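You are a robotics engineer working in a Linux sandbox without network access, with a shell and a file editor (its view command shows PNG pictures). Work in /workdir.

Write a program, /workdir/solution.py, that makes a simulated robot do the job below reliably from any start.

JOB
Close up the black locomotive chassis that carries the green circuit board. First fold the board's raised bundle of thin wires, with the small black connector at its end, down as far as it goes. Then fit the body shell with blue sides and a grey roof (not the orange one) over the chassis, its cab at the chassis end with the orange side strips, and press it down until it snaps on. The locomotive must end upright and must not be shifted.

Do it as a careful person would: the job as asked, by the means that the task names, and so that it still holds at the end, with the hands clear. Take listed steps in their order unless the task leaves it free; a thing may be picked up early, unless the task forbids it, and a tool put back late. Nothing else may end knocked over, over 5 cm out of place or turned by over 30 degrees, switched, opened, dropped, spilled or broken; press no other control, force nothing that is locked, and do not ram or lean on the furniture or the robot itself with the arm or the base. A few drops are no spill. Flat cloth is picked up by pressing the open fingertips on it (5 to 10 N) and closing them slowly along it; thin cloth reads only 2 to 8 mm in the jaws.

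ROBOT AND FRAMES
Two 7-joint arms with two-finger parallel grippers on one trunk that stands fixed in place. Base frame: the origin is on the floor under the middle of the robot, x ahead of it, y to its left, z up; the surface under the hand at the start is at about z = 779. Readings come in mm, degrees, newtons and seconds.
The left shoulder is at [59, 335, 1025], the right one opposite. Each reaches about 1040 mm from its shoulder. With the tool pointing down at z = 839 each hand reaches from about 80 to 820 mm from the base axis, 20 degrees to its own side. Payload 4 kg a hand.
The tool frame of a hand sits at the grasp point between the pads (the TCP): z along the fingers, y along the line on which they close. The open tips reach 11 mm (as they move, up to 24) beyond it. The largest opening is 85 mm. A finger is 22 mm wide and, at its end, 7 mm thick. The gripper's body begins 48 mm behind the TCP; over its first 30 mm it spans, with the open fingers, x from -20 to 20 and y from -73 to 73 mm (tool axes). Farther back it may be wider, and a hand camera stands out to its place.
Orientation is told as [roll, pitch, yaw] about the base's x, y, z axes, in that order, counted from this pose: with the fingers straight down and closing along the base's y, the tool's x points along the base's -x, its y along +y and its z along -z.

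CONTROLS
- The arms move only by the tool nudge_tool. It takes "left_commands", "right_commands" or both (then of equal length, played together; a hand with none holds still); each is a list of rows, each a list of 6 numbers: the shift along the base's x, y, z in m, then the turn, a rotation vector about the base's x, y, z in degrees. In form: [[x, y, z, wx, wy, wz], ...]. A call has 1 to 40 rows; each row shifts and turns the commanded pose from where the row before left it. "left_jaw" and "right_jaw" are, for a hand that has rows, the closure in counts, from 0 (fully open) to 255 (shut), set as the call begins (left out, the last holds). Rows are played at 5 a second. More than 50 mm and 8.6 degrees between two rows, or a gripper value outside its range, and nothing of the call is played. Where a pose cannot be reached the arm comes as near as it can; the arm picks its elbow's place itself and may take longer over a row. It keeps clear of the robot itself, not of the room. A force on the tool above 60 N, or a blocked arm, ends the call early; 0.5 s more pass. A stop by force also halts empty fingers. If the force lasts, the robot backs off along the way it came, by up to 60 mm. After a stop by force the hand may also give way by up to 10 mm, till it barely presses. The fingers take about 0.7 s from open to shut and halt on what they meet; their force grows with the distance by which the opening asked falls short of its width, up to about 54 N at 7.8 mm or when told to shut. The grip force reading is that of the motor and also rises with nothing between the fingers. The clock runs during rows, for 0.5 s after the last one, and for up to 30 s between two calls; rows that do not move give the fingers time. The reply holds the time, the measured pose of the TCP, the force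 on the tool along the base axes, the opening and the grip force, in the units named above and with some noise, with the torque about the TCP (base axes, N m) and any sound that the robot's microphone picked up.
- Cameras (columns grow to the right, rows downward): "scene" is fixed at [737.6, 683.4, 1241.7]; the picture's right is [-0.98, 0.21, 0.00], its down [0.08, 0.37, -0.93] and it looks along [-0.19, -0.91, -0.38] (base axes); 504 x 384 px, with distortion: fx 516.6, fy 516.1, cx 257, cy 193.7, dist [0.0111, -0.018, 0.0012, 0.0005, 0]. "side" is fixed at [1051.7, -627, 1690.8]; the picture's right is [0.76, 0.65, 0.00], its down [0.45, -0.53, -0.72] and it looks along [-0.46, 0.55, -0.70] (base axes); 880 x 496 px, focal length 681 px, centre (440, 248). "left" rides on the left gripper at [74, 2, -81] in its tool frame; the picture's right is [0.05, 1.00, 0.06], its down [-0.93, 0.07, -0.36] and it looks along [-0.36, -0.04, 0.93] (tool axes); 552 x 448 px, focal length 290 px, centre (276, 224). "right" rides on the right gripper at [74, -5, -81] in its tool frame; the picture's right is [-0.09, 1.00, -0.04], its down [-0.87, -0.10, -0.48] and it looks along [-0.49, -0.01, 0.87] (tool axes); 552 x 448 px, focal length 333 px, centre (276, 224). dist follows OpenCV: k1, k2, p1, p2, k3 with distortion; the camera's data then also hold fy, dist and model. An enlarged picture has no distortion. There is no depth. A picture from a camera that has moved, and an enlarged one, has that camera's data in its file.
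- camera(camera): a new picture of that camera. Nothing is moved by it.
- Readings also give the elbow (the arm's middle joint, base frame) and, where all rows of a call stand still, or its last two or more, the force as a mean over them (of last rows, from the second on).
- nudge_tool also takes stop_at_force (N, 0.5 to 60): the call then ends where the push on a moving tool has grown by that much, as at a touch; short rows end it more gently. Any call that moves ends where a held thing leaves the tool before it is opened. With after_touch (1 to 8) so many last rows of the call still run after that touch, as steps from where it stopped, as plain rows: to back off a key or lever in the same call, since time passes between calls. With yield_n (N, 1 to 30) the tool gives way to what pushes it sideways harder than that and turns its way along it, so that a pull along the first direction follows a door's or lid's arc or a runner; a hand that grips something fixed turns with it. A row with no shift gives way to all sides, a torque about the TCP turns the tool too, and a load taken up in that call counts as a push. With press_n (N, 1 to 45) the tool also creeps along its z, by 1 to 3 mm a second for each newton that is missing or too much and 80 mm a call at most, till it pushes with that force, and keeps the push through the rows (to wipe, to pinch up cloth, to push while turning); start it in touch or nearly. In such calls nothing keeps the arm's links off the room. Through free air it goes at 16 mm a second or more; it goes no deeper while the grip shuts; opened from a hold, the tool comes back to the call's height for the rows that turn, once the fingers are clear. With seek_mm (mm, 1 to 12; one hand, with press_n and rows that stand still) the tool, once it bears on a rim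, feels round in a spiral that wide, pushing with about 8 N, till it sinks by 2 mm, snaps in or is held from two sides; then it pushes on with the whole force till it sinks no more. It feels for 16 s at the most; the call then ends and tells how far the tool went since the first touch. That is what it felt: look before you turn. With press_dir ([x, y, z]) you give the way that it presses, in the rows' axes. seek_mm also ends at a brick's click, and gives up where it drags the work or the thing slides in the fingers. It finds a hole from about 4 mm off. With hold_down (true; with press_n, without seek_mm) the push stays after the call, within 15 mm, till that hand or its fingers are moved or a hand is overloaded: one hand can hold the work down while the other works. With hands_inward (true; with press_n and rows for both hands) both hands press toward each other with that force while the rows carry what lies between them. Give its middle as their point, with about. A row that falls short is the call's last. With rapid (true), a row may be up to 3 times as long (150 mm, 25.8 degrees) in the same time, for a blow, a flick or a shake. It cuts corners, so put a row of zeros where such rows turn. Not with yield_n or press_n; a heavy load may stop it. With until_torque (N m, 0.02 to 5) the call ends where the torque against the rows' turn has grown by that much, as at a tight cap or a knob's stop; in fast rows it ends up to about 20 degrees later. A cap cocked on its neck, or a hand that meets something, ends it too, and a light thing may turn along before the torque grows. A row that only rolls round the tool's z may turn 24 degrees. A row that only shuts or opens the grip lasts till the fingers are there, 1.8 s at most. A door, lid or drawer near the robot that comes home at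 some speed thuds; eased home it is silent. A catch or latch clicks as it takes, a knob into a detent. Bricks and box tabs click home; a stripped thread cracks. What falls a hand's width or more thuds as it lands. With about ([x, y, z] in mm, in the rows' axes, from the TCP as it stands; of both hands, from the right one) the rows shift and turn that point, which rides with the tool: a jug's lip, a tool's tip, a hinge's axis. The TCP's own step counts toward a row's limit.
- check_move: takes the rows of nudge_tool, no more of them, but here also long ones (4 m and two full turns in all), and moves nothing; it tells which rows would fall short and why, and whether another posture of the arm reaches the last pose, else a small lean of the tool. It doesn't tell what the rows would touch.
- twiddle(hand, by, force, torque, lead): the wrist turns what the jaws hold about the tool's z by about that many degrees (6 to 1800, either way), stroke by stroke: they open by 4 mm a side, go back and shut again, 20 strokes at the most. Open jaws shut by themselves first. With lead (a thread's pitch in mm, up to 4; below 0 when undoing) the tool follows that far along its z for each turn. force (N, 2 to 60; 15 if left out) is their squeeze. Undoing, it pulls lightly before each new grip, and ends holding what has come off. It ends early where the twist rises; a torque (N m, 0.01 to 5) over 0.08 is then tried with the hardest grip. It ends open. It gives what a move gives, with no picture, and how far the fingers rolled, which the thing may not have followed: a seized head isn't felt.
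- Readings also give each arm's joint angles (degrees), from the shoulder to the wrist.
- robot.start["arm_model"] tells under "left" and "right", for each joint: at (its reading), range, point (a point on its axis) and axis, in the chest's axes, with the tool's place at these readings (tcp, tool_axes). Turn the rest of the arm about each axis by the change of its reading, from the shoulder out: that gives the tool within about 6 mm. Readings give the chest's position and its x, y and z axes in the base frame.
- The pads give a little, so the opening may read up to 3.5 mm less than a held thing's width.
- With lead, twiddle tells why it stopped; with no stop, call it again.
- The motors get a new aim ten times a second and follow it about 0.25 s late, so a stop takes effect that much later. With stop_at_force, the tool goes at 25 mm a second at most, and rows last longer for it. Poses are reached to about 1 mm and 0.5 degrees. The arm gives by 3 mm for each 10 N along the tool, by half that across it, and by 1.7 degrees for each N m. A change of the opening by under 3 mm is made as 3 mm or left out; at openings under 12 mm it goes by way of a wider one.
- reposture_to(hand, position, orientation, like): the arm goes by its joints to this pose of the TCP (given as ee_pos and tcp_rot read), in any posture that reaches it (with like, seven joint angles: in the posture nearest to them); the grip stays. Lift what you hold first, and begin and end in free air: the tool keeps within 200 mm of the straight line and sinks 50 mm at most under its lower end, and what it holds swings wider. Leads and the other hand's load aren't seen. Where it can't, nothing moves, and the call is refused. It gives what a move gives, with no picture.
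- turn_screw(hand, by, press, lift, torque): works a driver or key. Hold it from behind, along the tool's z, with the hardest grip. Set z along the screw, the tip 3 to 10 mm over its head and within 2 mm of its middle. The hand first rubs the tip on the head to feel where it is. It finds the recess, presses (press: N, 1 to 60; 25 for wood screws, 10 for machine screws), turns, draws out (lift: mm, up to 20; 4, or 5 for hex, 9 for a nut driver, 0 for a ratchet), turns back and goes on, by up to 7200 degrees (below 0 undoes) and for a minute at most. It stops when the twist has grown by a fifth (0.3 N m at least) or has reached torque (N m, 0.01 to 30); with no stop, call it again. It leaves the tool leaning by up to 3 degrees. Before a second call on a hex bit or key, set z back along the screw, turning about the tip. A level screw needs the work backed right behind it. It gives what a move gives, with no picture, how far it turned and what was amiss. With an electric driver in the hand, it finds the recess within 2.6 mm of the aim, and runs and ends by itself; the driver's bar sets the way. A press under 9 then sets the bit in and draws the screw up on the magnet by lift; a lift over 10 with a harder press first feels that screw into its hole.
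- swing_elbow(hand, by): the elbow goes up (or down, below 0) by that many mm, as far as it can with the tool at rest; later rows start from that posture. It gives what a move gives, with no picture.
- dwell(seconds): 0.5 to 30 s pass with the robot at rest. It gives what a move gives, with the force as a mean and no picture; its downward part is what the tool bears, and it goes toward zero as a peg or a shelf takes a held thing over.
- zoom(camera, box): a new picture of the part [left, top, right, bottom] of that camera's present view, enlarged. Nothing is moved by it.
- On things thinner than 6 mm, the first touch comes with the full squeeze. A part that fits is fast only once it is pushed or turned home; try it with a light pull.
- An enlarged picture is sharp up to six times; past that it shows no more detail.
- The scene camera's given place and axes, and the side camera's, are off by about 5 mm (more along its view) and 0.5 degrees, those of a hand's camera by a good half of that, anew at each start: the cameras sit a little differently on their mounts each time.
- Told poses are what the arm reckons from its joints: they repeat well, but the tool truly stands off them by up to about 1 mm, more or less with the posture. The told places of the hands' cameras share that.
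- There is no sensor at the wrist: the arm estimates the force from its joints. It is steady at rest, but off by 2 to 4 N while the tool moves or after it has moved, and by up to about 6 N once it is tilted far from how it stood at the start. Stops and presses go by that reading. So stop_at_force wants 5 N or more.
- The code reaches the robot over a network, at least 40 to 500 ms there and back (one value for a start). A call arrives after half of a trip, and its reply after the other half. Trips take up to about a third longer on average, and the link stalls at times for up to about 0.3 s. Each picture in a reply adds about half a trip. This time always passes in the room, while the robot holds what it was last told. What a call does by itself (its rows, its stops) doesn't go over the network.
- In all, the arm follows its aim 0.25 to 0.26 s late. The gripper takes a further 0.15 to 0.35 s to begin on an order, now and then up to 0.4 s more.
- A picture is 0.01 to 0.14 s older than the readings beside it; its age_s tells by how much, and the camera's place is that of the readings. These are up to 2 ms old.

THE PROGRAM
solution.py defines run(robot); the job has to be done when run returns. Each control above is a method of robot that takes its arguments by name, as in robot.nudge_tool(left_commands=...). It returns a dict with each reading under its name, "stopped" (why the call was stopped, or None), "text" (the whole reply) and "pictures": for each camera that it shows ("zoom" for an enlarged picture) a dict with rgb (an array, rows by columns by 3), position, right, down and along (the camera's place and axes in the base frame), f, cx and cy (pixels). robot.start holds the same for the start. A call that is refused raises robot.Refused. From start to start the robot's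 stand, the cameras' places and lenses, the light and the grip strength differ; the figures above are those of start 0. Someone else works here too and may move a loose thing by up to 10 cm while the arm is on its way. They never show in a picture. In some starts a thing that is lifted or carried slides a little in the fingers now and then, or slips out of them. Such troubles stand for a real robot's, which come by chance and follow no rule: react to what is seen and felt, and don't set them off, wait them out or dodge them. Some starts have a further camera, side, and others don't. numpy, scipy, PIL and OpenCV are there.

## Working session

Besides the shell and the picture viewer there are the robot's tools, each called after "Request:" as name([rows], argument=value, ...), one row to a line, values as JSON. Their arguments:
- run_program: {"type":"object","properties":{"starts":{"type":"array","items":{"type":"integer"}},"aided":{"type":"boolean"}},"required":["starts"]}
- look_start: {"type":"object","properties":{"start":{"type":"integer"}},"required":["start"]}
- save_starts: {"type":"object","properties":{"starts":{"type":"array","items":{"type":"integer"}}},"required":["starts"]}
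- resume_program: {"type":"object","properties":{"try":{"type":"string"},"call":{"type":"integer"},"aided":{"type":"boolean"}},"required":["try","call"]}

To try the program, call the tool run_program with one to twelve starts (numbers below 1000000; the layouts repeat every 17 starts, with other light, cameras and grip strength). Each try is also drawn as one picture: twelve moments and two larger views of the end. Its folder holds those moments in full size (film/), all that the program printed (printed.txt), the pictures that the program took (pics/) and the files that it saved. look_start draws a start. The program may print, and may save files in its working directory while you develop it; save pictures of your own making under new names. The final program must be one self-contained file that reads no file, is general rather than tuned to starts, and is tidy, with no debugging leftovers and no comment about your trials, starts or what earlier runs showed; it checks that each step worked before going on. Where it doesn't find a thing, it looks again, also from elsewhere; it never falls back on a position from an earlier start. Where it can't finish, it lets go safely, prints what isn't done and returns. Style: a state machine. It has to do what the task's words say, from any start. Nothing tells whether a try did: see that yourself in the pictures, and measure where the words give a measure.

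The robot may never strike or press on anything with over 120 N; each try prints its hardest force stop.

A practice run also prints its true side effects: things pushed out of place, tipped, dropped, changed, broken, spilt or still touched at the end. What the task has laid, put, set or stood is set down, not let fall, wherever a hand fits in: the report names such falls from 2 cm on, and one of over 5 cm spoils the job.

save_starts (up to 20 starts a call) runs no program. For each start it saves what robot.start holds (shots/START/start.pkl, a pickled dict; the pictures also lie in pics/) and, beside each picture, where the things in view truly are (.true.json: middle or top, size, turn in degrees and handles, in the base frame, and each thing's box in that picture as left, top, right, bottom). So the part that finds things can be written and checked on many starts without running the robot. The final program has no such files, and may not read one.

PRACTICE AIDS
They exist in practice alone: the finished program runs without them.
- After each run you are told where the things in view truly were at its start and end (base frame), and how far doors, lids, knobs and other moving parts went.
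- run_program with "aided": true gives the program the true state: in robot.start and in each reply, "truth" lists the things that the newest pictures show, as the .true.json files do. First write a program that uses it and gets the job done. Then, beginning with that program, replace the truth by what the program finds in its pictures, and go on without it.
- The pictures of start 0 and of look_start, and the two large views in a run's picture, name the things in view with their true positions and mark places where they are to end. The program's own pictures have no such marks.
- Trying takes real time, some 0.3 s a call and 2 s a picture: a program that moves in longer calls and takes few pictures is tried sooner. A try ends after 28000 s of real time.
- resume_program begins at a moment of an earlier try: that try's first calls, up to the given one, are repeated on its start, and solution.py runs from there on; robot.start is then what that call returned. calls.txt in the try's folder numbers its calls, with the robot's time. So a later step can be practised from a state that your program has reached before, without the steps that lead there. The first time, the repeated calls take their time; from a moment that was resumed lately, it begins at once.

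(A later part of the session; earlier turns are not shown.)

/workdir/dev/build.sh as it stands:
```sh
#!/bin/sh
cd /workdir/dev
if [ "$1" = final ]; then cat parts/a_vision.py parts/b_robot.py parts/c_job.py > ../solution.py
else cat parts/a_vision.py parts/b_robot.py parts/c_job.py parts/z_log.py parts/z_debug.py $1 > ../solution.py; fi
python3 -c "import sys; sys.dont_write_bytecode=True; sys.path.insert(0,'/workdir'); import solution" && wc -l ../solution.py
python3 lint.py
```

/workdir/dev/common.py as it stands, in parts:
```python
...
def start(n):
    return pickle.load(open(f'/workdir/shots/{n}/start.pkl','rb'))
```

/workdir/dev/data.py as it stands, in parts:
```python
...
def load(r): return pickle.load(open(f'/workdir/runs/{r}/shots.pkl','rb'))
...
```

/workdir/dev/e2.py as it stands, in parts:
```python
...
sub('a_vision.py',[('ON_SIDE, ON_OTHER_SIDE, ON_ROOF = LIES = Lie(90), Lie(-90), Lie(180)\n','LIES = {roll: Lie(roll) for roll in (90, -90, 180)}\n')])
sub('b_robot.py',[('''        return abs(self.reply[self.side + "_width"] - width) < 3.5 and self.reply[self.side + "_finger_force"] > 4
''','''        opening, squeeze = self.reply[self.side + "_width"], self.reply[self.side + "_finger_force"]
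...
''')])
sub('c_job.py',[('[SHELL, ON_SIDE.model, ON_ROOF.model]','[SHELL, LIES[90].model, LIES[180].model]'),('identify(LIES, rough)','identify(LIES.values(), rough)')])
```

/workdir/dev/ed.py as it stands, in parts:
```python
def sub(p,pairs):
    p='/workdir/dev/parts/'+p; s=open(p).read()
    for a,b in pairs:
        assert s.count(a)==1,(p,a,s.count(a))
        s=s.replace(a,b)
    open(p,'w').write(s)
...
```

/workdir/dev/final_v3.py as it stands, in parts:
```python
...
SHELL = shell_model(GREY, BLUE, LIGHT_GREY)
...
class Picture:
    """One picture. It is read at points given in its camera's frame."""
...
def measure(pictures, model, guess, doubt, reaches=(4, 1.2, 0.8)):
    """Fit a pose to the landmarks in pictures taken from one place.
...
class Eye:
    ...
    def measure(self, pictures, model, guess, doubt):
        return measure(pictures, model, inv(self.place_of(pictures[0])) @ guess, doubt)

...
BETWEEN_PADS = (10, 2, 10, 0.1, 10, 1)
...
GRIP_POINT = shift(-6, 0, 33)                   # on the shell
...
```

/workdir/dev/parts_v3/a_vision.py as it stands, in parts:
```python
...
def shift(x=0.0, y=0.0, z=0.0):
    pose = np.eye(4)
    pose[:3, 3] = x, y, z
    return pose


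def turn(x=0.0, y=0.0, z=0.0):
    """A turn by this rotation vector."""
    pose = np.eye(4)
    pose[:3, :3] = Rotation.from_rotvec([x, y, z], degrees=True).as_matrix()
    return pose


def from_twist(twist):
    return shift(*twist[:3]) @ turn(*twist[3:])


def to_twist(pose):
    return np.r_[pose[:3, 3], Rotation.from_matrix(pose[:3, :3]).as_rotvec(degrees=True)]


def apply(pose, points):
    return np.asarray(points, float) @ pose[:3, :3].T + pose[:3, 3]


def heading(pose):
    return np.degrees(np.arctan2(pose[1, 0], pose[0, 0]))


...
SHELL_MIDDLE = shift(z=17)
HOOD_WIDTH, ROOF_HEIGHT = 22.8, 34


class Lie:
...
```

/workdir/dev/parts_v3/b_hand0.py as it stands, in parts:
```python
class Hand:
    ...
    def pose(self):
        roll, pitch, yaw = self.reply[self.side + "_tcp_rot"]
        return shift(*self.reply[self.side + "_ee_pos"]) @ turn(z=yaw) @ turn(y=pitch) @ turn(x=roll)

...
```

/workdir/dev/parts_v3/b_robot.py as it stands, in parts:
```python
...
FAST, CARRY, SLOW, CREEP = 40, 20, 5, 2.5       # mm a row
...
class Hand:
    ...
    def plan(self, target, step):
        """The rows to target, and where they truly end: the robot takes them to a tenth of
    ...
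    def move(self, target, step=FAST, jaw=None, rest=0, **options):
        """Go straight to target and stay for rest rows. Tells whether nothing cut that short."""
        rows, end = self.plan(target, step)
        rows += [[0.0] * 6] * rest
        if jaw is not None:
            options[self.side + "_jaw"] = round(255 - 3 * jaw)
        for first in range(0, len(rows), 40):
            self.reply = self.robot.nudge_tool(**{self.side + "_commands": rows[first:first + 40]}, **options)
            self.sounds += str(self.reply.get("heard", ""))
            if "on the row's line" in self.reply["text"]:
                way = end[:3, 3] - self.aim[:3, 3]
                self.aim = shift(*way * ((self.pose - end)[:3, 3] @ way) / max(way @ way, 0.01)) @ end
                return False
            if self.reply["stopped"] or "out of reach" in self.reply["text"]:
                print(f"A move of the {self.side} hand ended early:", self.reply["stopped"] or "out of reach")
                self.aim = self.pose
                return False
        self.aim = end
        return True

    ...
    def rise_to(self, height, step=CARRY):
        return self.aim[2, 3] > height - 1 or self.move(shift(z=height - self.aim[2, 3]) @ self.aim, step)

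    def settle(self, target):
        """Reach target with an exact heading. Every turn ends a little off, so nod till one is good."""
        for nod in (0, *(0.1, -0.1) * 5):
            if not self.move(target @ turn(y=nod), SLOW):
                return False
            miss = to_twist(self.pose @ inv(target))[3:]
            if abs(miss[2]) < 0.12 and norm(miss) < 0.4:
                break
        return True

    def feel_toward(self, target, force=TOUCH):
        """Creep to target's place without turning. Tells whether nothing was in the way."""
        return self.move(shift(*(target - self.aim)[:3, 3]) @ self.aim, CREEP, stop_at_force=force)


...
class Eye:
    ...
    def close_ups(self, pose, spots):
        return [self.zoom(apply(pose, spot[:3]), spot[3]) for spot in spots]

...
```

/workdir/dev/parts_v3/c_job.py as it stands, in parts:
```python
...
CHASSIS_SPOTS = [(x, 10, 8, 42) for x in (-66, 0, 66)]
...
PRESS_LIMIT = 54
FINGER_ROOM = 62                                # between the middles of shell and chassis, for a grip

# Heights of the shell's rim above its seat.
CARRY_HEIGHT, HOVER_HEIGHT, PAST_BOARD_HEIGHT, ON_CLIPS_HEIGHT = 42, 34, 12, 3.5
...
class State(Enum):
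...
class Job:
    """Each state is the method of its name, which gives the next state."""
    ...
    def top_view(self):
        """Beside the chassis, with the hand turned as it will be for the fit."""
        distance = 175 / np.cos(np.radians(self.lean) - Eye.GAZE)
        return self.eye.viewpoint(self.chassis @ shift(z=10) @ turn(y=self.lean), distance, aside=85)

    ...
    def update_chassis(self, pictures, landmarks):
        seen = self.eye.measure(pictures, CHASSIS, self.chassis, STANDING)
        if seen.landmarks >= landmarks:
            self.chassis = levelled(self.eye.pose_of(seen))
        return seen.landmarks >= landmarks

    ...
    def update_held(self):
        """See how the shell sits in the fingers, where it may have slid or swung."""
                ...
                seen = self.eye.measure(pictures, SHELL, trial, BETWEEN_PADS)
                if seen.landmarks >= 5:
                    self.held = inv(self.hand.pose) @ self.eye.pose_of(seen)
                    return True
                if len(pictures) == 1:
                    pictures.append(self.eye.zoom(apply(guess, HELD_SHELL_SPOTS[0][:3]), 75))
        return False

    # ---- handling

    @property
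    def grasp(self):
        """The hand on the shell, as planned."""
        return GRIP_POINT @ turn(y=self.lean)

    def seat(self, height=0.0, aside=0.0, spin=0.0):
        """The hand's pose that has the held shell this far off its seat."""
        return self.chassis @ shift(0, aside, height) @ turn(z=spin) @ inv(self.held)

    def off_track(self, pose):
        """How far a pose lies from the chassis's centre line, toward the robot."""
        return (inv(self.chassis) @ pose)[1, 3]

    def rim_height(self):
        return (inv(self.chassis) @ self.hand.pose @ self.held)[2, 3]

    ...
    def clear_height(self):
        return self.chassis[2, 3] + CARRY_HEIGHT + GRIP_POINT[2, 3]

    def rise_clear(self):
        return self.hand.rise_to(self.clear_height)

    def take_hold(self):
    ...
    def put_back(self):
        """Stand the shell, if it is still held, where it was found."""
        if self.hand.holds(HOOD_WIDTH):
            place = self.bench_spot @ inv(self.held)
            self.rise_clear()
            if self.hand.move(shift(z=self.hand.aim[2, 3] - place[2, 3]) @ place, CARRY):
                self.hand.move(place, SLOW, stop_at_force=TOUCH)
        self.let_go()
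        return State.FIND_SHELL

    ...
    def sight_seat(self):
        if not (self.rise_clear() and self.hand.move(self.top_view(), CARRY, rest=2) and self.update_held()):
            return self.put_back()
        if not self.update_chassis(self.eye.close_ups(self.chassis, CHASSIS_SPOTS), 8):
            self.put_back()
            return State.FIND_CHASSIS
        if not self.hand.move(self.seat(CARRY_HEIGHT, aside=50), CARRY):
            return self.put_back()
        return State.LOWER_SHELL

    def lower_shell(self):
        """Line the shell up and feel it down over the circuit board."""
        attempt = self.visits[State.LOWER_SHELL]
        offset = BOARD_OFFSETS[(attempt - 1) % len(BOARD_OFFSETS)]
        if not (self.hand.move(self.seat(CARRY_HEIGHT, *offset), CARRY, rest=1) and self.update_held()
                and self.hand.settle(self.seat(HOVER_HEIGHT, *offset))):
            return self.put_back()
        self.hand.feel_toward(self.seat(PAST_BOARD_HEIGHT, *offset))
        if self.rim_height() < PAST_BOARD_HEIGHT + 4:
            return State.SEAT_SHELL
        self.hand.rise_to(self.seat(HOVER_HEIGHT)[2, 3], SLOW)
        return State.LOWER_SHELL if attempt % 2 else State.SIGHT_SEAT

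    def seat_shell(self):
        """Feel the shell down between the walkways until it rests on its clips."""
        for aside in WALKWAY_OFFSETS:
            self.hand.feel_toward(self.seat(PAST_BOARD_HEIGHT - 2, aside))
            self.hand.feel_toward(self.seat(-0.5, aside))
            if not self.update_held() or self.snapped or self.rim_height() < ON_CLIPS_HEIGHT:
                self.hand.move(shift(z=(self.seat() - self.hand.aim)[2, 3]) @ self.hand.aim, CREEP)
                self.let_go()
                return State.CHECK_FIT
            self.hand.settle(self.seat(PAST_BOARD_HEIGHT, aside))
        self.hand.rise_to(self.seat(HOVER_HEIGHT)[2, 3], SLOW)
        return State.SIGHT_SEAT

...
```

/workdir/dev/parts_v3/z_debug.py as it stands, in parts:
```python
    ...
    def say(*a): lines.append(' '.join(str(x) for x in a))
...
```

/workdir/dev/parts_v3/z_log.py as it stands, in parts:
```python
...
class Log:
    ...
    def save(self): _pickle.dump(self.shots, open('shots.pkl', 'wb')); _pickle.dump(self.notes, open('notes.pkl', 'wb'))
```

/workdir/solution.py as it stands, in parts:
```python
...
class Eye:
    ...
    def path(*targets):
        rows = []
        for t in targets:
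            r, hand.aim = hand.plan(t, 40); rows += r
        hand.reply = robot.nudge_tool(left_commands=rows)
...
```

View /workdir/dev/v.png

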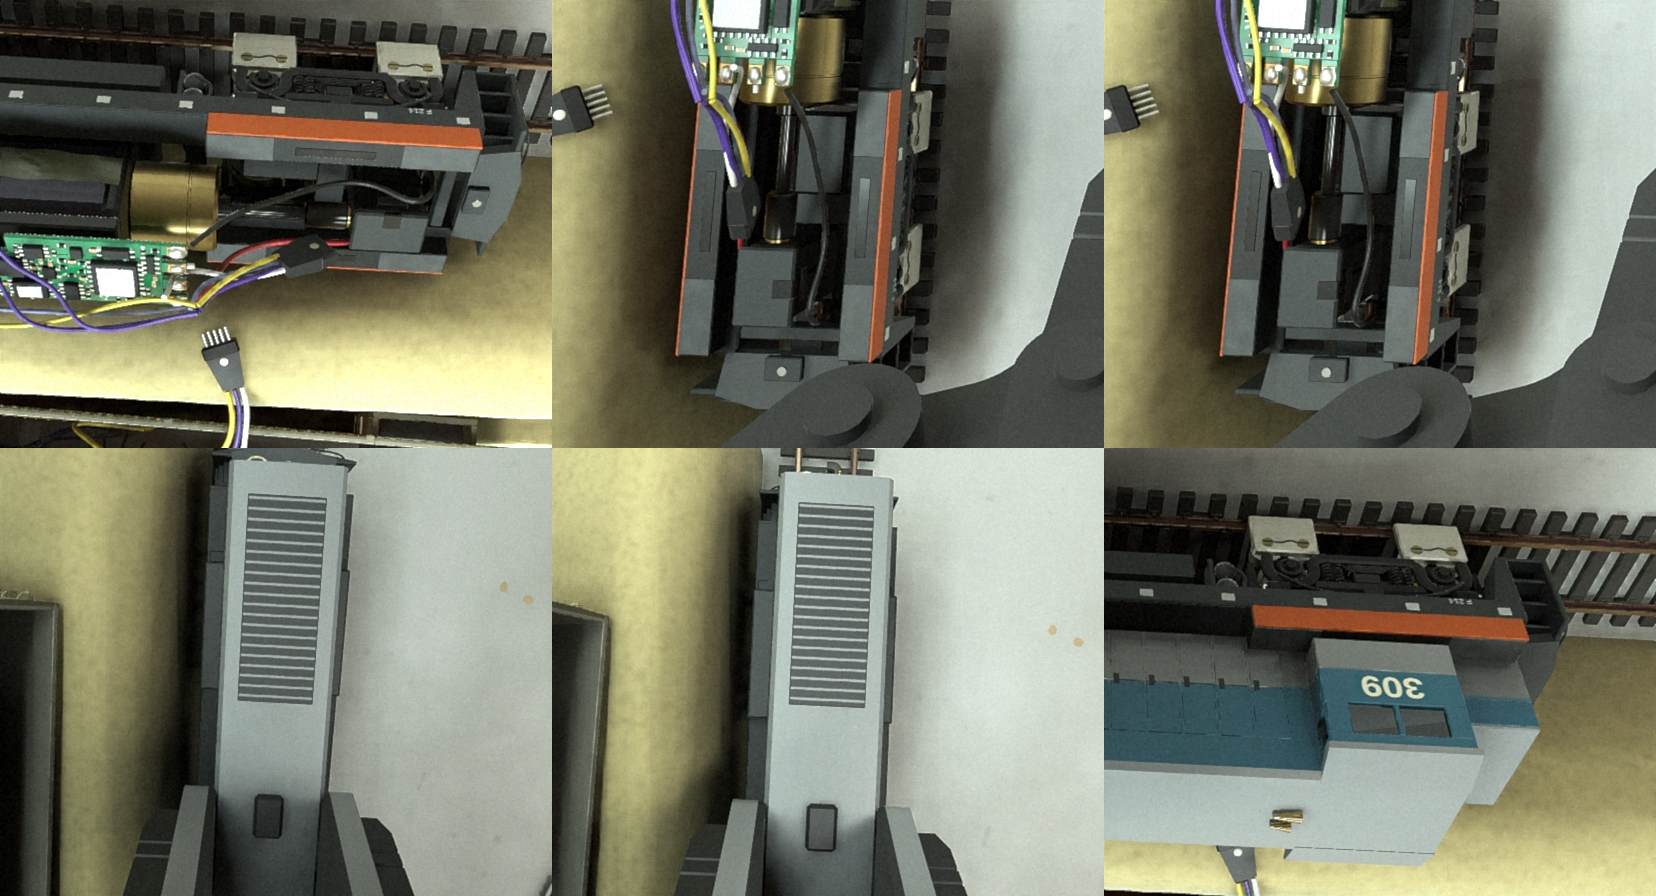

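```bash
cd /workdir/dev && cat > /tmp/e.py <<'EOF'
import sys; sys.path.insert(0, '/workdir/dev')
from ed import *
sub('b_robot.py', [
('''        rows, end = self.plan(target, step)
        rows += [[0.0] * 6] * rest
        if jaw is not None:
            options[self.side + "_jaw"] = round(255 - 3 * jaw)
        for first''', '''        rows, end = self.plan(target, step)
        if jaw is not None:
            options[self.side + "_jaw"] = round(255 - 3 * jaw)
        return self.play(rows + [[0.0] * 6] * rest, end, **options)

    def play(self, rows, end, **options):
        for first'''),
('''        """Reach target with an exact heading. Every turn ends a little off, so nod till one is good."""
        for nod in (0, *(0.1, -0.1) * 5):
            if not self.move(target @ turn(y=nod), SLOW):
                return False
            miss = to_twist(self.pose @ inv(target))[3:]
            if abs(miss[2]) < 0.12 and norm(miss) < 0.4:
                break
        return True
''', '''        """Reach target with an exact heading. Every turn ends a little off and a very small
        one isn't made at all, so swing out and back till the heading is good."""
        free = self.move(target, SLOW)
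        for swing in (0.8, -1, 1.2, -1.4) * 2:
            miss = to_twist(self.pose @ inv(target))[3:]
            if not free or abs(miss[2]) < 0.12 and norm(miss) < 0.4:
                break
            free = self.play([[0, 0, 0, 0, 0, swing], [0, 0, 0, 0, 0, -swing]], self.aim)
        return free
''')])
sub('c_job.py', [('self.hand.settle(self.seat(PAST_BOARD_HEIGHT, aside))', 'self.hand.move(self.seat(PAST_BOARD_HEIGHT, aside), SLOW)')])
EOF
python3 -B /tmp/e.py; cd /workdir; cat > dev/x2.py <<'EOF'


def run(robot):
    np.set_printoptions(precision=2, suppress=True, linewidth=200, floatmode='fixed', sign=' ')
    out = []
    job = Job(robot); hand = job.hand
    job.eye.correction = from_twist(np.array(CORR)); job.lean = LEAN
    job.chassis = ch0 = CH
    job.held = inv(hand.pose) @ job.chassis @ shift(0, 0.5, 42)
    def rel(): return to_twist(inv(job.chassis) @ hand.pose @ job.held)
    try:
        job.update_held(); out.append(f'start {rel()}')
        for asides in ((0.15, 0.15), (-0.2, -0.2), (0.45, 0.45), (-0.5, -0.5), (0.75, 0.75), (-0.8, -0.8), (0, 0)):
            job.rise_clear(); hand.move(job.top_view(), CARRY, rest=2); job.update_held()
            job.update_chassis(job.eye.close_ups(job.chassis, CHASSIS_SPOTS), 8)
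            out.append(f'chassis {to_twist(inv(ch0) @ job.chassis)}')
            hand.move(job.seat(CARRY_HEIGHT + 3, 50), CARRY); hand.move(job.seat(CARRY_HEIGHT, 0.55), CARRY, rest=1); job.update_held()
            hand.settle(job.seat(HOVER_HEIGHT, 0.55)); hand.feel_toward(job.seat(PAST_BOARD_HEIGHT, 0.55))
            out.append(f'  past {rel()}')
            if job.rim_height() > 16: continue
            for aside in asides:
                hand.feel_toward(job.seat(10, aside)); a = rel(); hand.feel_toward(job.seat(2.5, aside)); b = rel(); f = job.chassis[:3, :3].T @ hand.force
                job.update_held(); c = rel()
                out.append(f'  {aside:5.2f} y {a[1]:5.2f} {b[1]:5.2f} -> {c} F {f} {"STUCK" if abs(c[4] - b[4]) > 0.5 or c[2] > 3.6 else ""}')
                hand.move(job.seat(PAST_BOARD_HEIGHT, aside), SLOW)
            hand.rise_to(job.seat(HOVER_HEIGHT)[2, 3], SLOW)
    finally:
        open('log.txt', 'w').write('\n'.join(out) + '\n')
CORR = [-2.49, -0.76, 4.85, 0.12, 0.31, -0.12]; LEAN = 25
CH = shift(675.62, 85.92, 807.90) @ turn(z=108.78)
EOF
cat dev/parts/a_vision.py dev/parts/b_robot.py dev/parts/c_job.py dev/x2.py > solution.py
```

```text
(no output)
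```

Request:
resume_program(try="040_start2000", call=70, aided=true)

```text
start 2000: the program ran to its end; ended at 218 s after 126 calls; force stops 0; side effects: roller stand tipped; roller stand tipped; roller stand tipped; roller stand tipped; chassis tipped; roller stand was pushed out of place; picture: runs/046_start2000/film.png
truly, at the start (base frame, mm): wire harness middle [661.0, 134.0, 841.0], turned to -40.0 degrees (shut -100.0, open 0.0); locomotive chassis middle [676.0, 85.0, 810.0], turned -71.0 degrees; harness socket middle [658.0, 146.0, 847.0], turned to -25.0 degrees (shut -25.0, open 90.0); steel probe middle [563.0, 96.0, 773.0], turned -86.0 degrees; front truck middle [654.0, 151.0, 797.0], turned to -0.0 degrees (shut 0.0, open 4.0); five-pin plug middle [693.0, 140.0, 829.0], turned -54.0 degrees; roller stand middle [650.0, 163.0, 780.0], turned -71.0 degrees; headlight lead middle [717.0, 152.0, 839.0]; sound decoder middle [675.0, 87.0, 830.0], turned -71.0 degrees; roller stand middle [659.0, 134.0, 780.0], turned -71.0 degrees; motor flywheel middle [674.0, 90.0, 815.0], turned to 0.0 degrees (shut 0.0, open 360.0); rear lamp lead middle [724.0, 131.0, 833.0]; speaker lead middle [730.0, 130.0, 835.0]; locomotive shell middle [733.0, 135.0, 835.0], turned -73.0 degrees; blue spare shell middle [495.0, -19.0, 788.0], turned -81.0 degrees; track cleaning block middle [620.0, 457.0, 780.0], turned -101.0 degrees
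truly, at the end (base frame, mm): wire harness middle [578.0, 104.0, 790.0], turned to -95.0 degrees (shut -100.0, open 0.0); locomotive chassis middle [616.0, 65.0, 788.0], turned -69.0 degrees; rear lamp lead middle [724.0, 131.0, 833.0]; five-pin plug middle [693.0, 140.0, 828.0], turned -56.0 degrees; speaker lead middle [730.0, 130.0, 835.0]; blue spare shell middle [682.0, 84.0, 793.0], turned -69.0 degrees; headlight lead middle [717.0, 152.0, 838.0]; locomotive shell middle [733.0, 135.0, 835.0], turned -73.0 degrees; boxed speaker middle [760.0, 75.0, 828.0], turned -73.0 degrees; third stand left roller middle [667.0, 36.0, 785.0], turned to -0.1 degrees (shut 0.0, open 360.0); rear truck leading wheelset middle [651.0, 29.0, 791.0], turned to 0.3 degrees (shut 0.0, open 360.0); roller stand middle [670.0, 31.0, 785.0], turned -110.0 degrees; third stand right roller middle [664.0, 29.0, 784.0], turned to -50.4 degrees (shut 0.0, open 360.0); wedge foam cradle middle [722.0, 132.0, 796.0]; motor flywheel middle [610.0, 69.0, 788.0], turned to 3.9 degrees (shut 0.0, open 360.0); rear truck middle [651.0, 10.0, 788.0], turned to -4.0 degrees (shut 0.0, open 4.0)
truly, parts that move: wire harness turns from -100 (shut) to 0 (open) degrees: -40 at the start, -99.2 to -40 on the way, -95 at the end; harness socket turns from -25 (shut) to 90 (open) degrees: -25 at the start, -27.6 to -25 on the way, -25 at the end; front truck turns from 0 (shut) to 4 (open) degrees: -0 at the start, -3.8 to -0 on the way, -3.5 at the end; motor flywheel turns from 0 (shut) to 360 (open) degrees: 0 at the start, 0 to 3.9 on the way, 3.9 at the end; rear truck swivel turns from 0 (shut) to 9 (open) degrees: -0 at the start, -8.2 to 0.1 on the way, -8 at the end; rear truck turns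 from 0 (shut) to 4 (open) degrees: 0 at the start, -4 to 0 on the way, -4 at the end; rear truck leading wheelset turns from 0 (shut) to 360 (open) degrees: 0 at the start, 0 to 0.3 on the way, 0.3 at the end; rear coupler turns from 0 (shut) to 18 (open) degrees: 0 at the start, 0 to 0 on the way, 0 at the end
A move of the left hand ended early: stopped in row 5 (left hand): the held thing left the tool; the commanded pose is now the measured one
```

```bash
cd /workdir && cat runs/046_start2000/log.txt
```

```text
start [ 0.67  0.72 42.46  0.00 -0.14  0.15]
chassis [ 0.02  0.10  0.06  0.00  0.00 -0.04]
  past [-0.73  0.63 11.12  0.01  0.18  0.06]
   0.15 y  0.49  0.46 -> [-1.19  0.38  4.67 -0.08 -1.23  0.12] F [-1.68 -0.91  3.70] STUCK
   0.15 y  0.18  0.11 -> [-1.02  0.37  5.16  0.02 -1.04  0.09] F [-0.22 -0.66  3.30] STUCK
chassis [ 0.29  0.27  0.10  0.00  0.00 -0.16]
  past [-0.95  0.98 24.42 -0.07  0.08 -0.02]
chassis [ 0.29  0.27  0.10  0.00  0.00 -0.16]
  past [-0.80  0.76 12.18  0.04  0.21 -0.03]
   0.45 y  0.60  0.60 -> [-1.28  0.78  2.71  0.04  0.32 -0.03] F [-0.35 -1.36 -0.30] 
   0.45 y  0.91  0.45 -> [-0.60  0.32  2.53  0.04  0.38 -0.03] F [-0.99 -1.67 -0.50] 
chassis [ 0.29  0.27  0.10  0.00  0.00 -0.16]
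  past [-0.82  0.23 12.39  0.04 -0.21 -0.02]
  -0.50 y -0.65 -0.12 -> [-0.62 -0.26  2.49  0.05 -0.04 -0.01] F [-0.79 -0.16  0.50] 
  -0.50 y -0.17 -0.26 -> [-0.24 -0.14  3.24  0.05 -0.25 -0.03] F [-1.01 -0.19 -0.10] 
chassis [ 0.29  0.27  0.10  0.00  0.00 -0.16]
  past [-1.06  0.32 12.55 -0.07 -0.06 -0.05]
   0.75 y  0.86  0.92 -> [-0.54  0.35  2.70 -0.07  0.09 -0.08] F [-0.98  0.22 -0.80] 
   0.75 y  0.73  0.13 -> [-1.14  1.00  3.40 -0.07  0.23 -0.07] F [-1.74 -0.15 -0.80] 
chassis [ 0.29  0.27  0.10  0.00  0.00 -0.16]
  past [-0.60  0.22 12.17 -0.07 -0.07  0.13]
  -0.80 y -0.45 -0.19 -> [ 0.60 -0.19  2.07  0.03 -0.07  0.11] F [-0.00 -0.32 -0.20] 
  -0.80 y -0.51 -0.38 -> [-0.10 -0.38  1.97  0.03 -0.07  0.11] F [-0.64 -1.26 -0.90] 
chassis [ 0.29  0.27  0.10  0.00  0.00 -0.16]
  past [ 0.06  0.38 12.37  0.03 -0.07  0.01]
   0.00 y  0.64  0.38 -> [ 0.06  0.38  2.27  0.03 -0.07  0.01] F [-0.41  0.03  0.30] 
   0.00 y  0.54  0.26 -> [ 0.13  0.26  2.37  0.03 -0.07  0.01] F [-1.30 -0.41  1.50] 
```

View /workdir/runs/046_start2000/film.png

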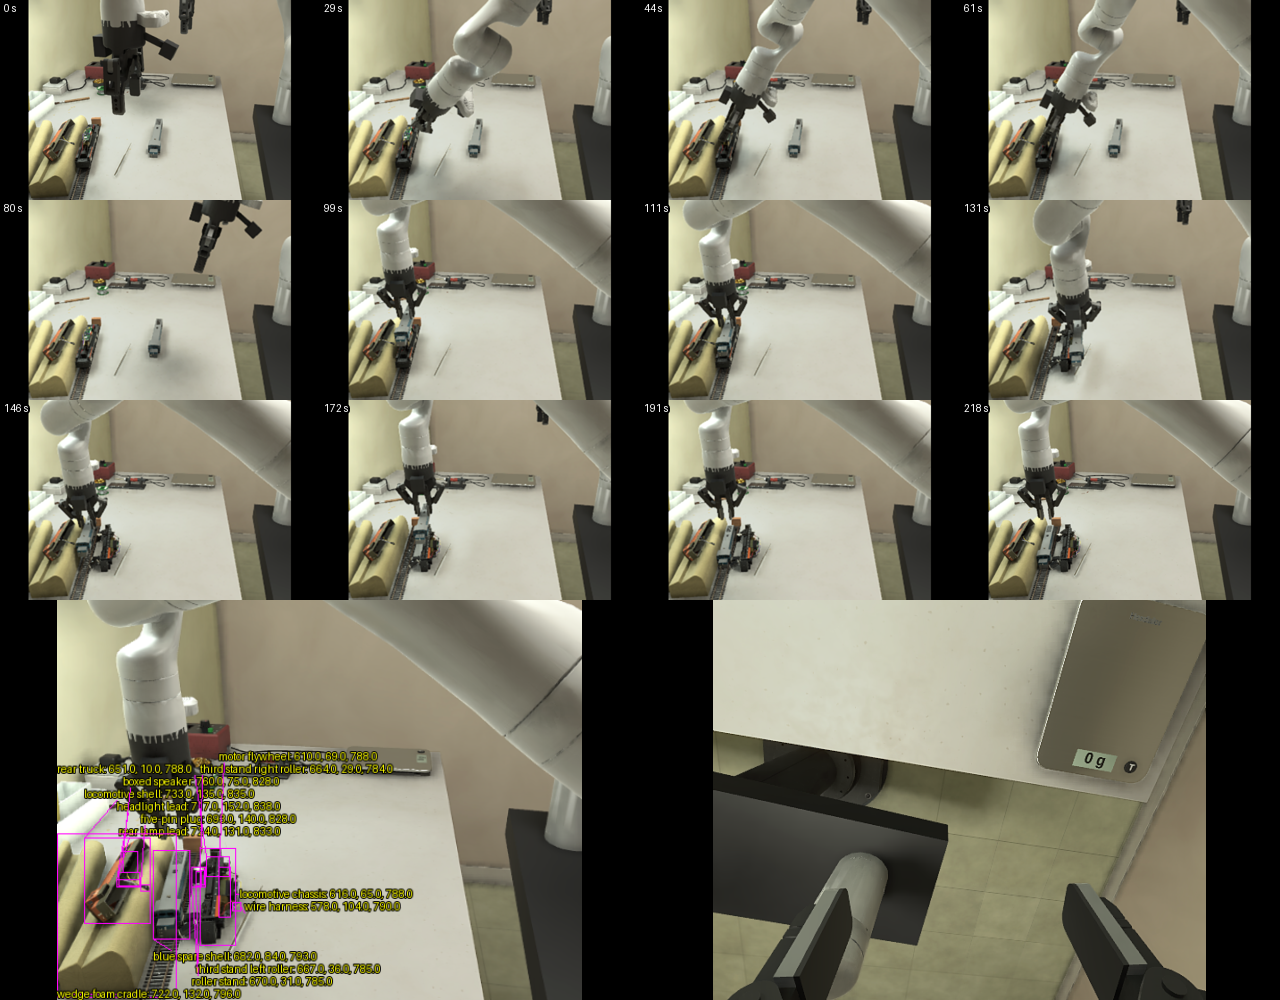

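```bash
cd /workdir && sed -n '70,125p' runs/046_start2000/calls.txt | awk '{printf "%s:%s:%s ", $1,$2,substr($4,1,1)}'; echo; ls runs/046_start2000/pics | grep png | head -30 | tr '\n' ' '; ls runs/046_start2000/film
```

```text
70:98.7:n 71:98.8:c 72:98.9:z 73:101.2:n 74:101.2:z 75:101.5:z 76:101.5:z 77:101.7:z 78:103.5:n 79:104.9:n 80:104.9:z 81:106.0:n 82:107.0:n 83:107.9:n 84:108.9:n 85:111.2:n 86:112.0:n 87:113.2:n 88:113.2:z 89:114.3:n 90:115.2:n 91:116.5:n 92:116.6:z 93:117.7:n 94:119.2:n 95:121.4:n 96:121.4:z 97:121.6:z 98:121.7:z 99:121.8:z 100:123.4:n 101:124.8:n 102:124.8:z 103:126.1:n 104:128.0:n 105:128.8:n 106:130.9:n 107:131.0:z 108:131.2:z 109:131.3:z 110:131.4:z 111:133.0:n 112:134.4:n 113:134.4:z 114:135.5:n 115:136.5:n 116:137.4:n 117:138.4:n 118:139.3:n 119:141.7:n 120:142.5:n 121:143.8:n 122:143.9:z 123:145.0:n 124:145.8:n 125:147.1:n 
085_left.png 086_zoom.png 088_zoom.png 089_zoom.png 090_zoom.png 091_zoom.png 095_zoom.png 104_zoom.png 108_zoom.png 113_zoom.png 114_zoom.png 115_zoom.png 116_zoom.png 120_zoom.png 125_zoom.png 126_zoom.png 127_zoom.png 128_zoom.png 132_zoom.png 142_zoom.png 147_zoom.png 151_zoom.png 152_zoom.png 153_zoom.png 154_zoom.png 158_zoom.png 163_zoom.png 168_zoom.png 172_zoom.png 173_zoom.png 00_0s.png
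01_29s.png
02_44s.png
03_61s.png
04_80s.png
05_99s.png
06_111s.png
07_131s.png
08_146s.png
09_172s.png
10_191s.png
11_218s.png
```

```bash
cd /workdir && cat > dev/t18.py <<'EOF'
import sys, json, glob
sys.dont_write_bytecode = True
sys.path.insert(0, '/workdir/dev')
from final_v3 import *
from PIL import Image
np.set_printoptions(precision=2, suppress=True, linewidth=200, floatmode='fixed', sign=' ')
R = '/workdir/runs/046_start2000/pics/'
def P(n):
    f = R + '%03d_zoom.png' % n
    d = json.load(open(f[:-3] + 'json')); d['rgb'] = np.array(Image.open(f).convert('RGB')); return Picture(d)
corr = from_twist(np.array([-2.49, -0.76, 4.85, 0.12, 0.31, -0.12])); ch = shift(675.62, 85.92, 807.90) @ turn(z=108.78)
p = P(86); g = inv(p.camera @ corr) @ ch @ shift(z=42)
for n in (86, 88, 95, 104, 108, 113, 120, 125, 132, 142):
    p = P(n); cam = p.camera @ corr
    s = max((measure([p], SHELL, g @ GRIP_POINT @ turn(y=a) @ inv(GRIP_POINT), BETWEEN_PADS) for a in (0, -6, 6)), key=lambda s: s.landmarks); g = s.pose
    print(n, s.landmarks, 'vs seat', to_twist(inv(ch) @ cam @ g), 'cam', (inv(ch) @ cam)[:3, 3], 'in cam', g[:3, 3])
ims = [np.array(Image.open(R + '%03d_zoom.png' % n).convert('RGB').resize((414, 336))) for n in (115, 120, 125, 126, 127, 128)]
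Image.fromarray(np.vstack([np.hstack(ims[:3]), np.hstack(ims[3:])])).save('/workdir/dev/v.png')
EOF
python3 -B dev/t18.py
```

```text
86 5 vs seat [ 0.66  0.71 42.45  0.00 -0.13  0.15] cam [-68.76  -6.15 185.35] in cam [ -0.80  43.85 152.84]
88 5 vs seat [55.00 92.17 29.44 -0.02 13.50 -0.11] cam [  20.96   85.67  184.73] in cam [ -0.82  43.75 152.97]
95 5 vs seat [-0.59  0.62 41.58 -0.17  0.18 -0.16] cam [-69.49  -5.40 184.85] in cam [ -0.77  43.78 152.95]
104 5 vs seat [-1.18  0.44  4.73 -0.15 -1.23  0.08] cam [-70.90  -5.87 147.45] in cam [ -0.81  44.52 152.61]
108 5 vs seat [-1.00  0.47  5.22  0.02 -1.05  0.05] cam [-68.98  -6.21 148.54] in cam [ -0.82  44.92 152.28]
113 5 vs seat [56.09 92.60 30.40 -0.11 10.99 -0.21] cam [  20.61   86.52  185.03] in cam [ -0.88  45.15 152.21]
120 5 vs seat [-0.11  0.59 41.94 -0.16  0.06 -0.18] cam [-63.98  -5.34 187.05] in cam [ -0.85  45.27 152.05]
125 5 vs seat [57.04 92.79 30.88  0.32 10.32 -0.24] cam [  21.56   85.70  185.32] in cam [ -0.77  45.65 151.91]
132 5 vs seat [ 0.47  0.83 43.10 -0.03 -0.40 -0.19] cam [-62.46  -5.34 188.24] in cam [ -0.74  45.90 151.52]
142 5 vs seat [-0.99  1.03  2.81 -0.02  0.32 -0.19] cam [-62.35  -5.19 148.74] in cam [ -0.74  45.81 151.66]
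```

View /workdir/dev/v.png

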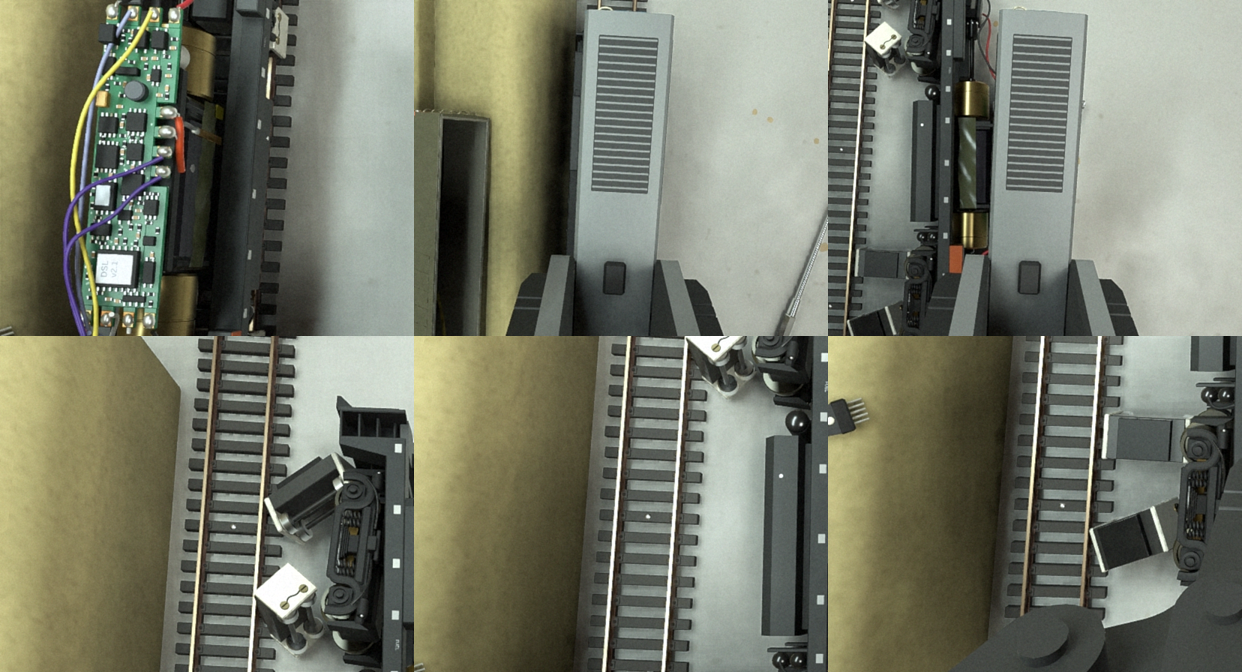

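```bash
cd /workdir && grep -H "held True" runs/0[1-4]*/log.txt | sed 's#runs/##; s#/log.txt:##; s/\[/ /g; s/\]/ /g' | awk '($8<-2.2 || $10>2 || $10<-2){print $1, "x",$6,"z",$8,"pitch",$10, "rim",$16}' | awk '!s[$1]++' | tr '\n' ';'
cd dev && cat > /tmp/e.py <<'EOF'
import sys; sys.path.insert(0, '/workdir/dev')
from ed import *
sub('a_vision.py', [('HOOD_WIDTH, ROOF_HEIGHT = 22.8, 34\n', 'HOOD_WIDTH, ROOF_HEIGHT = 22.8, 34\nRIM_ENDS = ((-92, 0, 0), (92, 0, 0))\n')])
sub('c_job.py', [
('''FINGER_ROOM = 62                                # between the middles of shell and chassis, for a grip
''', '''MOST_SAG, MOST_SWING = 8, 10                    # of the shell in the fingers, before it is gripped anew
TURNING_ROOM, FINGER_ROOM = 50, 62              # from the chassis's middle, to level or to grip the shell
'''),
('''    # ---- handling

''', '''    def grip_is_good(self):
        if not self.update_held():
            return False
        slide = to_twist(inv(GRIP_POINT) @ self.grasp @ self.held @ GRIP_POINT)
        return slide[2] > -MOST_SAG and abs(slide[4]) < MOST_SWING

    # ---- handling

'''),
('''        return self.chassis[2, 3] + CARRY_HEIGHT + GRIP_POINT[2, 3]

    def rise_clear(self):
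        return self.hand.rise_to(self.clear_height)
''', '''        """At which the hand, and the shell as it hangs there, pass over the chassis."""
        hang = GRIP_POINT[2, 3]
        if self.held is not None:
            hang = self.hand.pose[2, 3] - apply(self.hand.pose @ self.held, RIM_ENDS)[:, 2].min()
        return self.chassis[2, 3] + CARRY_HEIGHT + hang

    def rise_clear(self, step=CARRY):
        return self.hand.rise_to(self.clear_height, step)

    def leave_track(self):
        """Go up, then sideways without turning, to where the shell can't sweep the chassis."""
        missing = TURNING_ROOM - self.off_track(self.hand.aim)
        return self.rise_clear() and (
            missing < 5 or self.hand.move(shift(*missing * self.chassis[:3, 1]) @ self.hand.aim, CARRY))
'''),
('''            place = self.bench_spot @ inv(self.held)
            self.rise_clear()
''', '''            place = self.bench_spot @ inv(self.held)
            self.leave_track()
'''),
('''        if not (self.rise_clear() and self.hand.move(self.top_view(), CARRY, rest=2) and self.update_held()):
''', '''        if not (self.leave_track() and self.hand.move(self.top_view(), CARRY, rest=2) and self.grip_is_good()):
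'''),
('''        if not self.hand.move(self.seat(CARRY_HEIGHT, aside=50), CARRY):
''', '''        if not (self.hand.move(self.seat(CARRY_HEIGHT, TURNING_ROOM), CARRY, rest=1) and self.grip_is_good()):
'''),
('''CARRY, rest=1) and self.update_held()
                and self.hand.settle''', '''CARRY, rest=1) and self.grip_is_good()
                and self.hand.settle'''),
('''        self.hand.rise_to(self.seat(HOVER_HEIGHT)[2, 3], SLOW)
        return State.LOWER_SHELL if''', '''        self.update_held()
        self.rise_clear(SLOW)
        return State.LOWER_SHELL if'''),
('''        self.hand.rise_to(self.seat(HOVER_HEIGHT)[2, 3], SLOW)
        return State.SIGHT_SEAT''', '''        self.rise_clear(SLOW)
        return State.SIGHT_SEAT'''),
])
EOF
python3 -B /tmp/e.py; ./build.sh final
```

```text
039_start1003 x -0.67 z -4.31 pitch 2.95 rim 34.59;039_start1007 x -0.69 z -4.13 pitch 3.14 rim 37.46;039_start32 x -0.99 z -3.11 pitch 2.83 rim 42.43;039_start6 x 0.94 z 2.31 pitch -3.21 rim 4.77;1030 ../solution.py
undefined: set() set() set()
unused: set() long: []
```

```bash
cd /workdir && sed -i '/^for grp in ((78/,$d' dev/t17.py && python3 -B dev/t17.py 040_start2011 756 17 818 -79.4 | cut -c1-260 && python3 -B dev/t17.py 040_start2008 645 38 821 -74.7 | cut -c1-260
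```

```text
[9, 11, 12, 13, 18, 19, 20, 23, 24, 26, 29, 31, 32, 36, 46, 54, 63, 68, 70, 74, 77, 82, 83, 84, 86, 89, 107, 113, 120, 121, 122, 123, 154, 155, 156, 157]
[17, 17, 17, 16] [ 1.69 -1.39 -1.40 -0.03  0.11 -0.17] [ 755.43   18.49  815.17    0.00    0.00  100.78] 1.787594383759139
[8, 10, 11, 12, 16, 17, 18, 22, 23, 24, 27, 28, 30, 33, 43, 52, 57, 59, 62, 66, 71, 72, 73, 74, 78, 95, 100, 107, 108, 109, 110, 143, 144, 145, 146]
[17, 17, 17, 16] [-1.29 -1.61 -6.23  0.09  0.21 -0.11] [ 644.90   38.88  818.89    0.00    0.00  105.32] 2.075723997378138
```

```bash
cd /workdir && python3 -B dev/t17.py 040_start2011 756 17 818 -79.4 89 107 113 | tail -3 | cut -c1-70; python3 -B dev/t17.py 040_start2008 645 38 821 -74.7 78 95 100 | tail -3 | cut -c1-70
cat > dev/x2.py <<'EOF'


def run(robot):
    np.set_printoptions(precision=2, suppress=True, linewidth=200, floatmode='fixed', sign=' ')
    out = []
    job = Job(robot); hand = job.hand
    job.eye.correction = from_twist(np.array(CORR)); job.lean = round(robot.start['left_tcp_rot'][1])
    job.chassis = ch0 = CH
    job.held = inv(hand.pose) @ job.chassis @ shift(0, 0.5, 42)
    def rel(): return to_twist(inv(job.chassis) @ hand.pose @ job.held)
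    try:
        job.update_held(); out.append(f'start {rel()} lean {job.lean}')
        for aside in (0.15, -0.2, 0.45, -0.5, 0.75, -0.8, 0):
            if job.sight_seat() is not State.LOWER_SHELL: out.append('abort'); break
            out.append(f'chassis {to_twist(inv(ch0) @ job.chassis)}')
            hand.move(job.seat(CARRY_HEIGHT, 0.55), CARRY, rest=1); job.update_held()
            hand.settle(job.seat(HOVER_HEIGHT, 0.55)); hand.feel_toward(job.seat(PAST_BOARD_HEIGHT, 0.55))
            out[-1] += f'  past {rel()}'
            for _ in range(2 if job.rim_height() < 16 else 0):
                hand.feel_toward(job.seat(10, aside)); a = rel(); hand.feel_toward(job.seat(2.5, aside)); b = rel()
                job.update_held(); c = rel()
                out.append(f'  {aside:5.2f} y {a[1]:5.2f} {b[1]:5.2f} -> {c} {"STUCK" if abs(c[4] - b[4]) > 0.5 or c[2] > 3.6 else ""}')
                hand.move(job.seat(PAST_BOARD_HEIGHT, aside), SLOW)
            job.update_held(); job.rise_clear(SLOW)
    finally:
        open('log.txt', 'w').write('\n'.join(out) + '\n')
CORR = [1.69, -1.39, -1.40, -0.03, 0.11, -0.17]
CH = shift(755.43, 18.49, 815.17) @ turn(z=100.78)
EOF
cat dev/parts/a_vision.py dev/parts/b_robot.py dev/parts/c_job.py dev/x2.py > solution.py
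```

```text
89 5 vs seat [-1.01 -0.05 38.76 -0.00  2.30  0.17] in cam [  -2.94   3
107 5 vs seat [-0.04  0.35 39.61 -0.00  0.20  0.16] in cam [  -2.90   
113 5 vs seat [ 0.08 -0.10  1.61 -0.00 -0.31 -0.10] in cam [  -2.88   
78 5 vs seat [  0.24   0.65  41.84   0.00   0.04   0.29] in cam [  0.2
95 5 vs seat [-0.04  0.00  5.18  0.00 -0.53  0.49] in cam [  0.34  49.
100 5 vs seat [ 0.17  0.02  2.20 -0.00 -0.45  0.02] in cam [  0.45  49
```

Request:
resume_program(try="040_start2011", call=71, aided=true)

```text
start 2011: the program crashed; ended at 180 s after 50 calls; force stops 0; side effects: spare shell is still touched; picture: runs/047_start2011/film.png
truly, at the start (base frame, mm): wire harness middle [748.0, 67.0, 849.0], turned to -40.0 degrees (shut -100.0, open 0.0); locomotive chassis middle [756.0, 17.0, 818.0], turned -79.0 degrees; blue spare shell middle [549.0, -44.0, 796.0], turned -75.0 degrees; steel probe middle [645.0, -2.0, 781.0], turned -70.0 degrees; rear coupler middle [775.0, -88.0, 806.0], turned to 0.0 degrees (shut 0.0, open 18.0); sound decoder middle [755.0, 20.0, 838.0], turned -79.0 degrees; rear truck middle [767.0, -46.0, 805.0], turned to 0.0 degrees (shut 0.0, open 4.0); rear truck leading wheelset middle [764.0, -28.0, 799.0], turned to 0.0 degrees (shut 0.0, open 360.0); motor flywheel middle [755.0, 22.0, 822.0], turned to 0.0 degrees (shut 0.0, open 360.0); roller stand middle [770.0, -59.0, 787.0], turned -79.0 degrees; roller stand middle [764.0, -28.0, 787.0], turned -79.0 degrees; harness socket middle [746.0, 80.0, 855.0], turned to -25.0 degrees (shut -25.0, open 90.0); five-pin plug middle [780.0, 69.0, 836.0], turned -62.0 degrees; front truck middle [743.0, 85.0, 805.0], turned to -0.0 degrees (shut 0.0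, open 4.0); roller stand middle [746.0, 68.0, 787.0], turned -79.0 degrees; boxed speaker middle [837.0, -4.0, 836.0], turned -81.0 degrees
truly, at the end (base frame, mm): wire harness middle [749.0, 66.0, 839.0], turned to -99.8 degrees (shut -100.0, open 0.0); locomotive chassis middle [756.0, 18.0, 818.0], turned -79.0 degrees; blue spare shell middle [668.0, 68.0, 863.0], turned -79.0 degrees; harness socket middle [747.0, 79.0, 831.0], turned to -22.6 degrees (shut -25.0, open 90.0); orange motor lead middle [748.0, 13.0, 837.0], turned to -0.0 degrees (shut 0.0, open 40.0); sound decoder middle [755.0, 21.0, 838.0], turned -79.0 degrees; front truck swivel middle [744.0, 84.0, 809.0], turned to -0.0 degrees (shut 0.0, open 9.0); front truck middle [743.0, 86.0, 805.0], turned to -0.0 degrees (shut 0.0, open 4.0); motor flywheel middle [755.0, 23.0, 822.0], turned to -1.9 degrees (shut 0.0, open 360.0); front truck trailing wheelset middle [747.0, 69.0, 799.0], turned to -0.1 degrees (shut 0.0, open 360.0); steel probe middle [645.0, -2.0, 781.0], turned -70.0 degrees; five-pin plug middle [780.0, 69.0, 836.0], turned -62.0 degrees; second stand right roller middle [747.0, 65.0, 791.0], turned to -0.5 degrees (shut 0.0, open 360.0); roller stand middle [746.0, 69.0, 787.0], turned -79.0 degrees; roller stand middle [741.0, 99.0, 787.0], turned -79.0 degrees; rear lamp lead middle [810.0, 56.0, 841.0]
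truly, parts that move: wire harness turns from -100 (shut) to 0 (open) degrees: -40 at the start, -100.2 to -40 on the way, -99.8 at the end; rear coupler turns from 0 (shut) to 18 (open) degrees: 0 at the start, 0 to 0 on the way, 0 at the end; rear truck turns from 0 (shut) to 4 (open) degrees: 0 at the start, 0 to 0 on the way, 0 at the end; rear truck leading wheelset turns from 0 (shut) to 360 (open) degrees: 0 at the start, -0.1 to 0 on the way, -0.1 at the end; motor flywheel turns from 0 (shut) to 360 (open) degrees: 0 at the start, -2 to 0 on the way, -1.9 at the end; harness socket turns from -25 (shut) to 90 (open) degrees: -25 at the start, -26.8 to -22.6 on the way, -22.6 at the end; front truck turns from 0 (shut) to 4 (open) degrees: -0 at the start, -0 to -0 on the way, -0 at the end; orange motor lead turns from 0 (shut) to 40 (open) degrees: 0 at the start, 0 to 0 on the way, -0 at the end
Traceback (most recent call last):
  File "solution.py", line 1044, in run
    if job.sight_seat() is not State.LOWER_SHELL: out.append('abort'); break
       ~~~~~~~~~~~~~~^^
  File "solution.py", line 942, in sight_seat
    return self.put_back()
           ~~~~~~~~~~~~~^^
  File "solution.py", line 813, in put_back
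    place = self.bench_spot @ inv(self.held)
            ~~~~~~~~~~~~~~~~^~~~~~~~~~~~~~~~
ValueError: matmul: Input operand 0 does not have enough dimensions (has 0, gufunc core with signature (n?,k),(k,m?)->(n?,m?) requires 1)
```

```bash
cd /workdir && cat runs/047_start2011/log.txt
```

```text
start [-0.98  0.36 38.75 -0.00  2.39  0.17] lean 24
chassis [ 0.00 -0.31  0.18  0.00  0.00 -0.03]  past [-0.02  0.57 12.02 -0.01 -0.07  0.00]
   0.15 y -0.15 -0.02 -> [-0.44  0.10  2.34 -0.02 -0.09 -0.09] 
   0.15 y  0.27  0.25 -> [ 0.36  0.24  2.58 -0.02 -0.05 -0.09] 
chassis [ 0.66 -0.71  0.11  0.00  0.00  0.03]  past [ 0.13  0.57 11.89  0.06 -0.22 -0.15]
  -0.20 y  0.00  0.31 -> [ 0.10 -0.20  2.37  0.15 -0.28 -0.12] 
  -0.20 y -0.76 -0.39 -> [-0.17  0.04  2.00 -0.04  0.28 -0.15] 
```

```bash
cd /workdir && cat > dev/hook_retry.py <<'EOF'

def HOOK(job, r, say):
    G = globals()
    G['BOARD_OFFSETS'] = ((2.0, 0), (-1.2, 0)) + G['BOARD_OFFSETS']
    good = job.grip_is_good; n = [0]
    def g():
        ok = good()
        if r.tag == 'LOWER_SHELL':
            n[0] += 1
            if n[0] == 3: say('  FORCED regrip'); return False
        return ok
    job.grip_is_good = g
    grip = job.hand.grip; m = [0]
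    def high(width):
        m[0] += r.tag == 'PICK_SHELL'
        if m[0] == 1 and r.tag == 'PICK_SHELL':
            say('  FORCED high grip'); job.hand.move(shift(z=13) @ job.hand.aim @ turn(y=-12), SLOW)
        return grip(width)
    job.hand.grip = high
EOF
dev/build.sh hook_retry.py
```

```text
1135 ../solution.py
undefined: set() set() set()
unused: {'d', 'true_shell', 'true_chassis'} long: []
```

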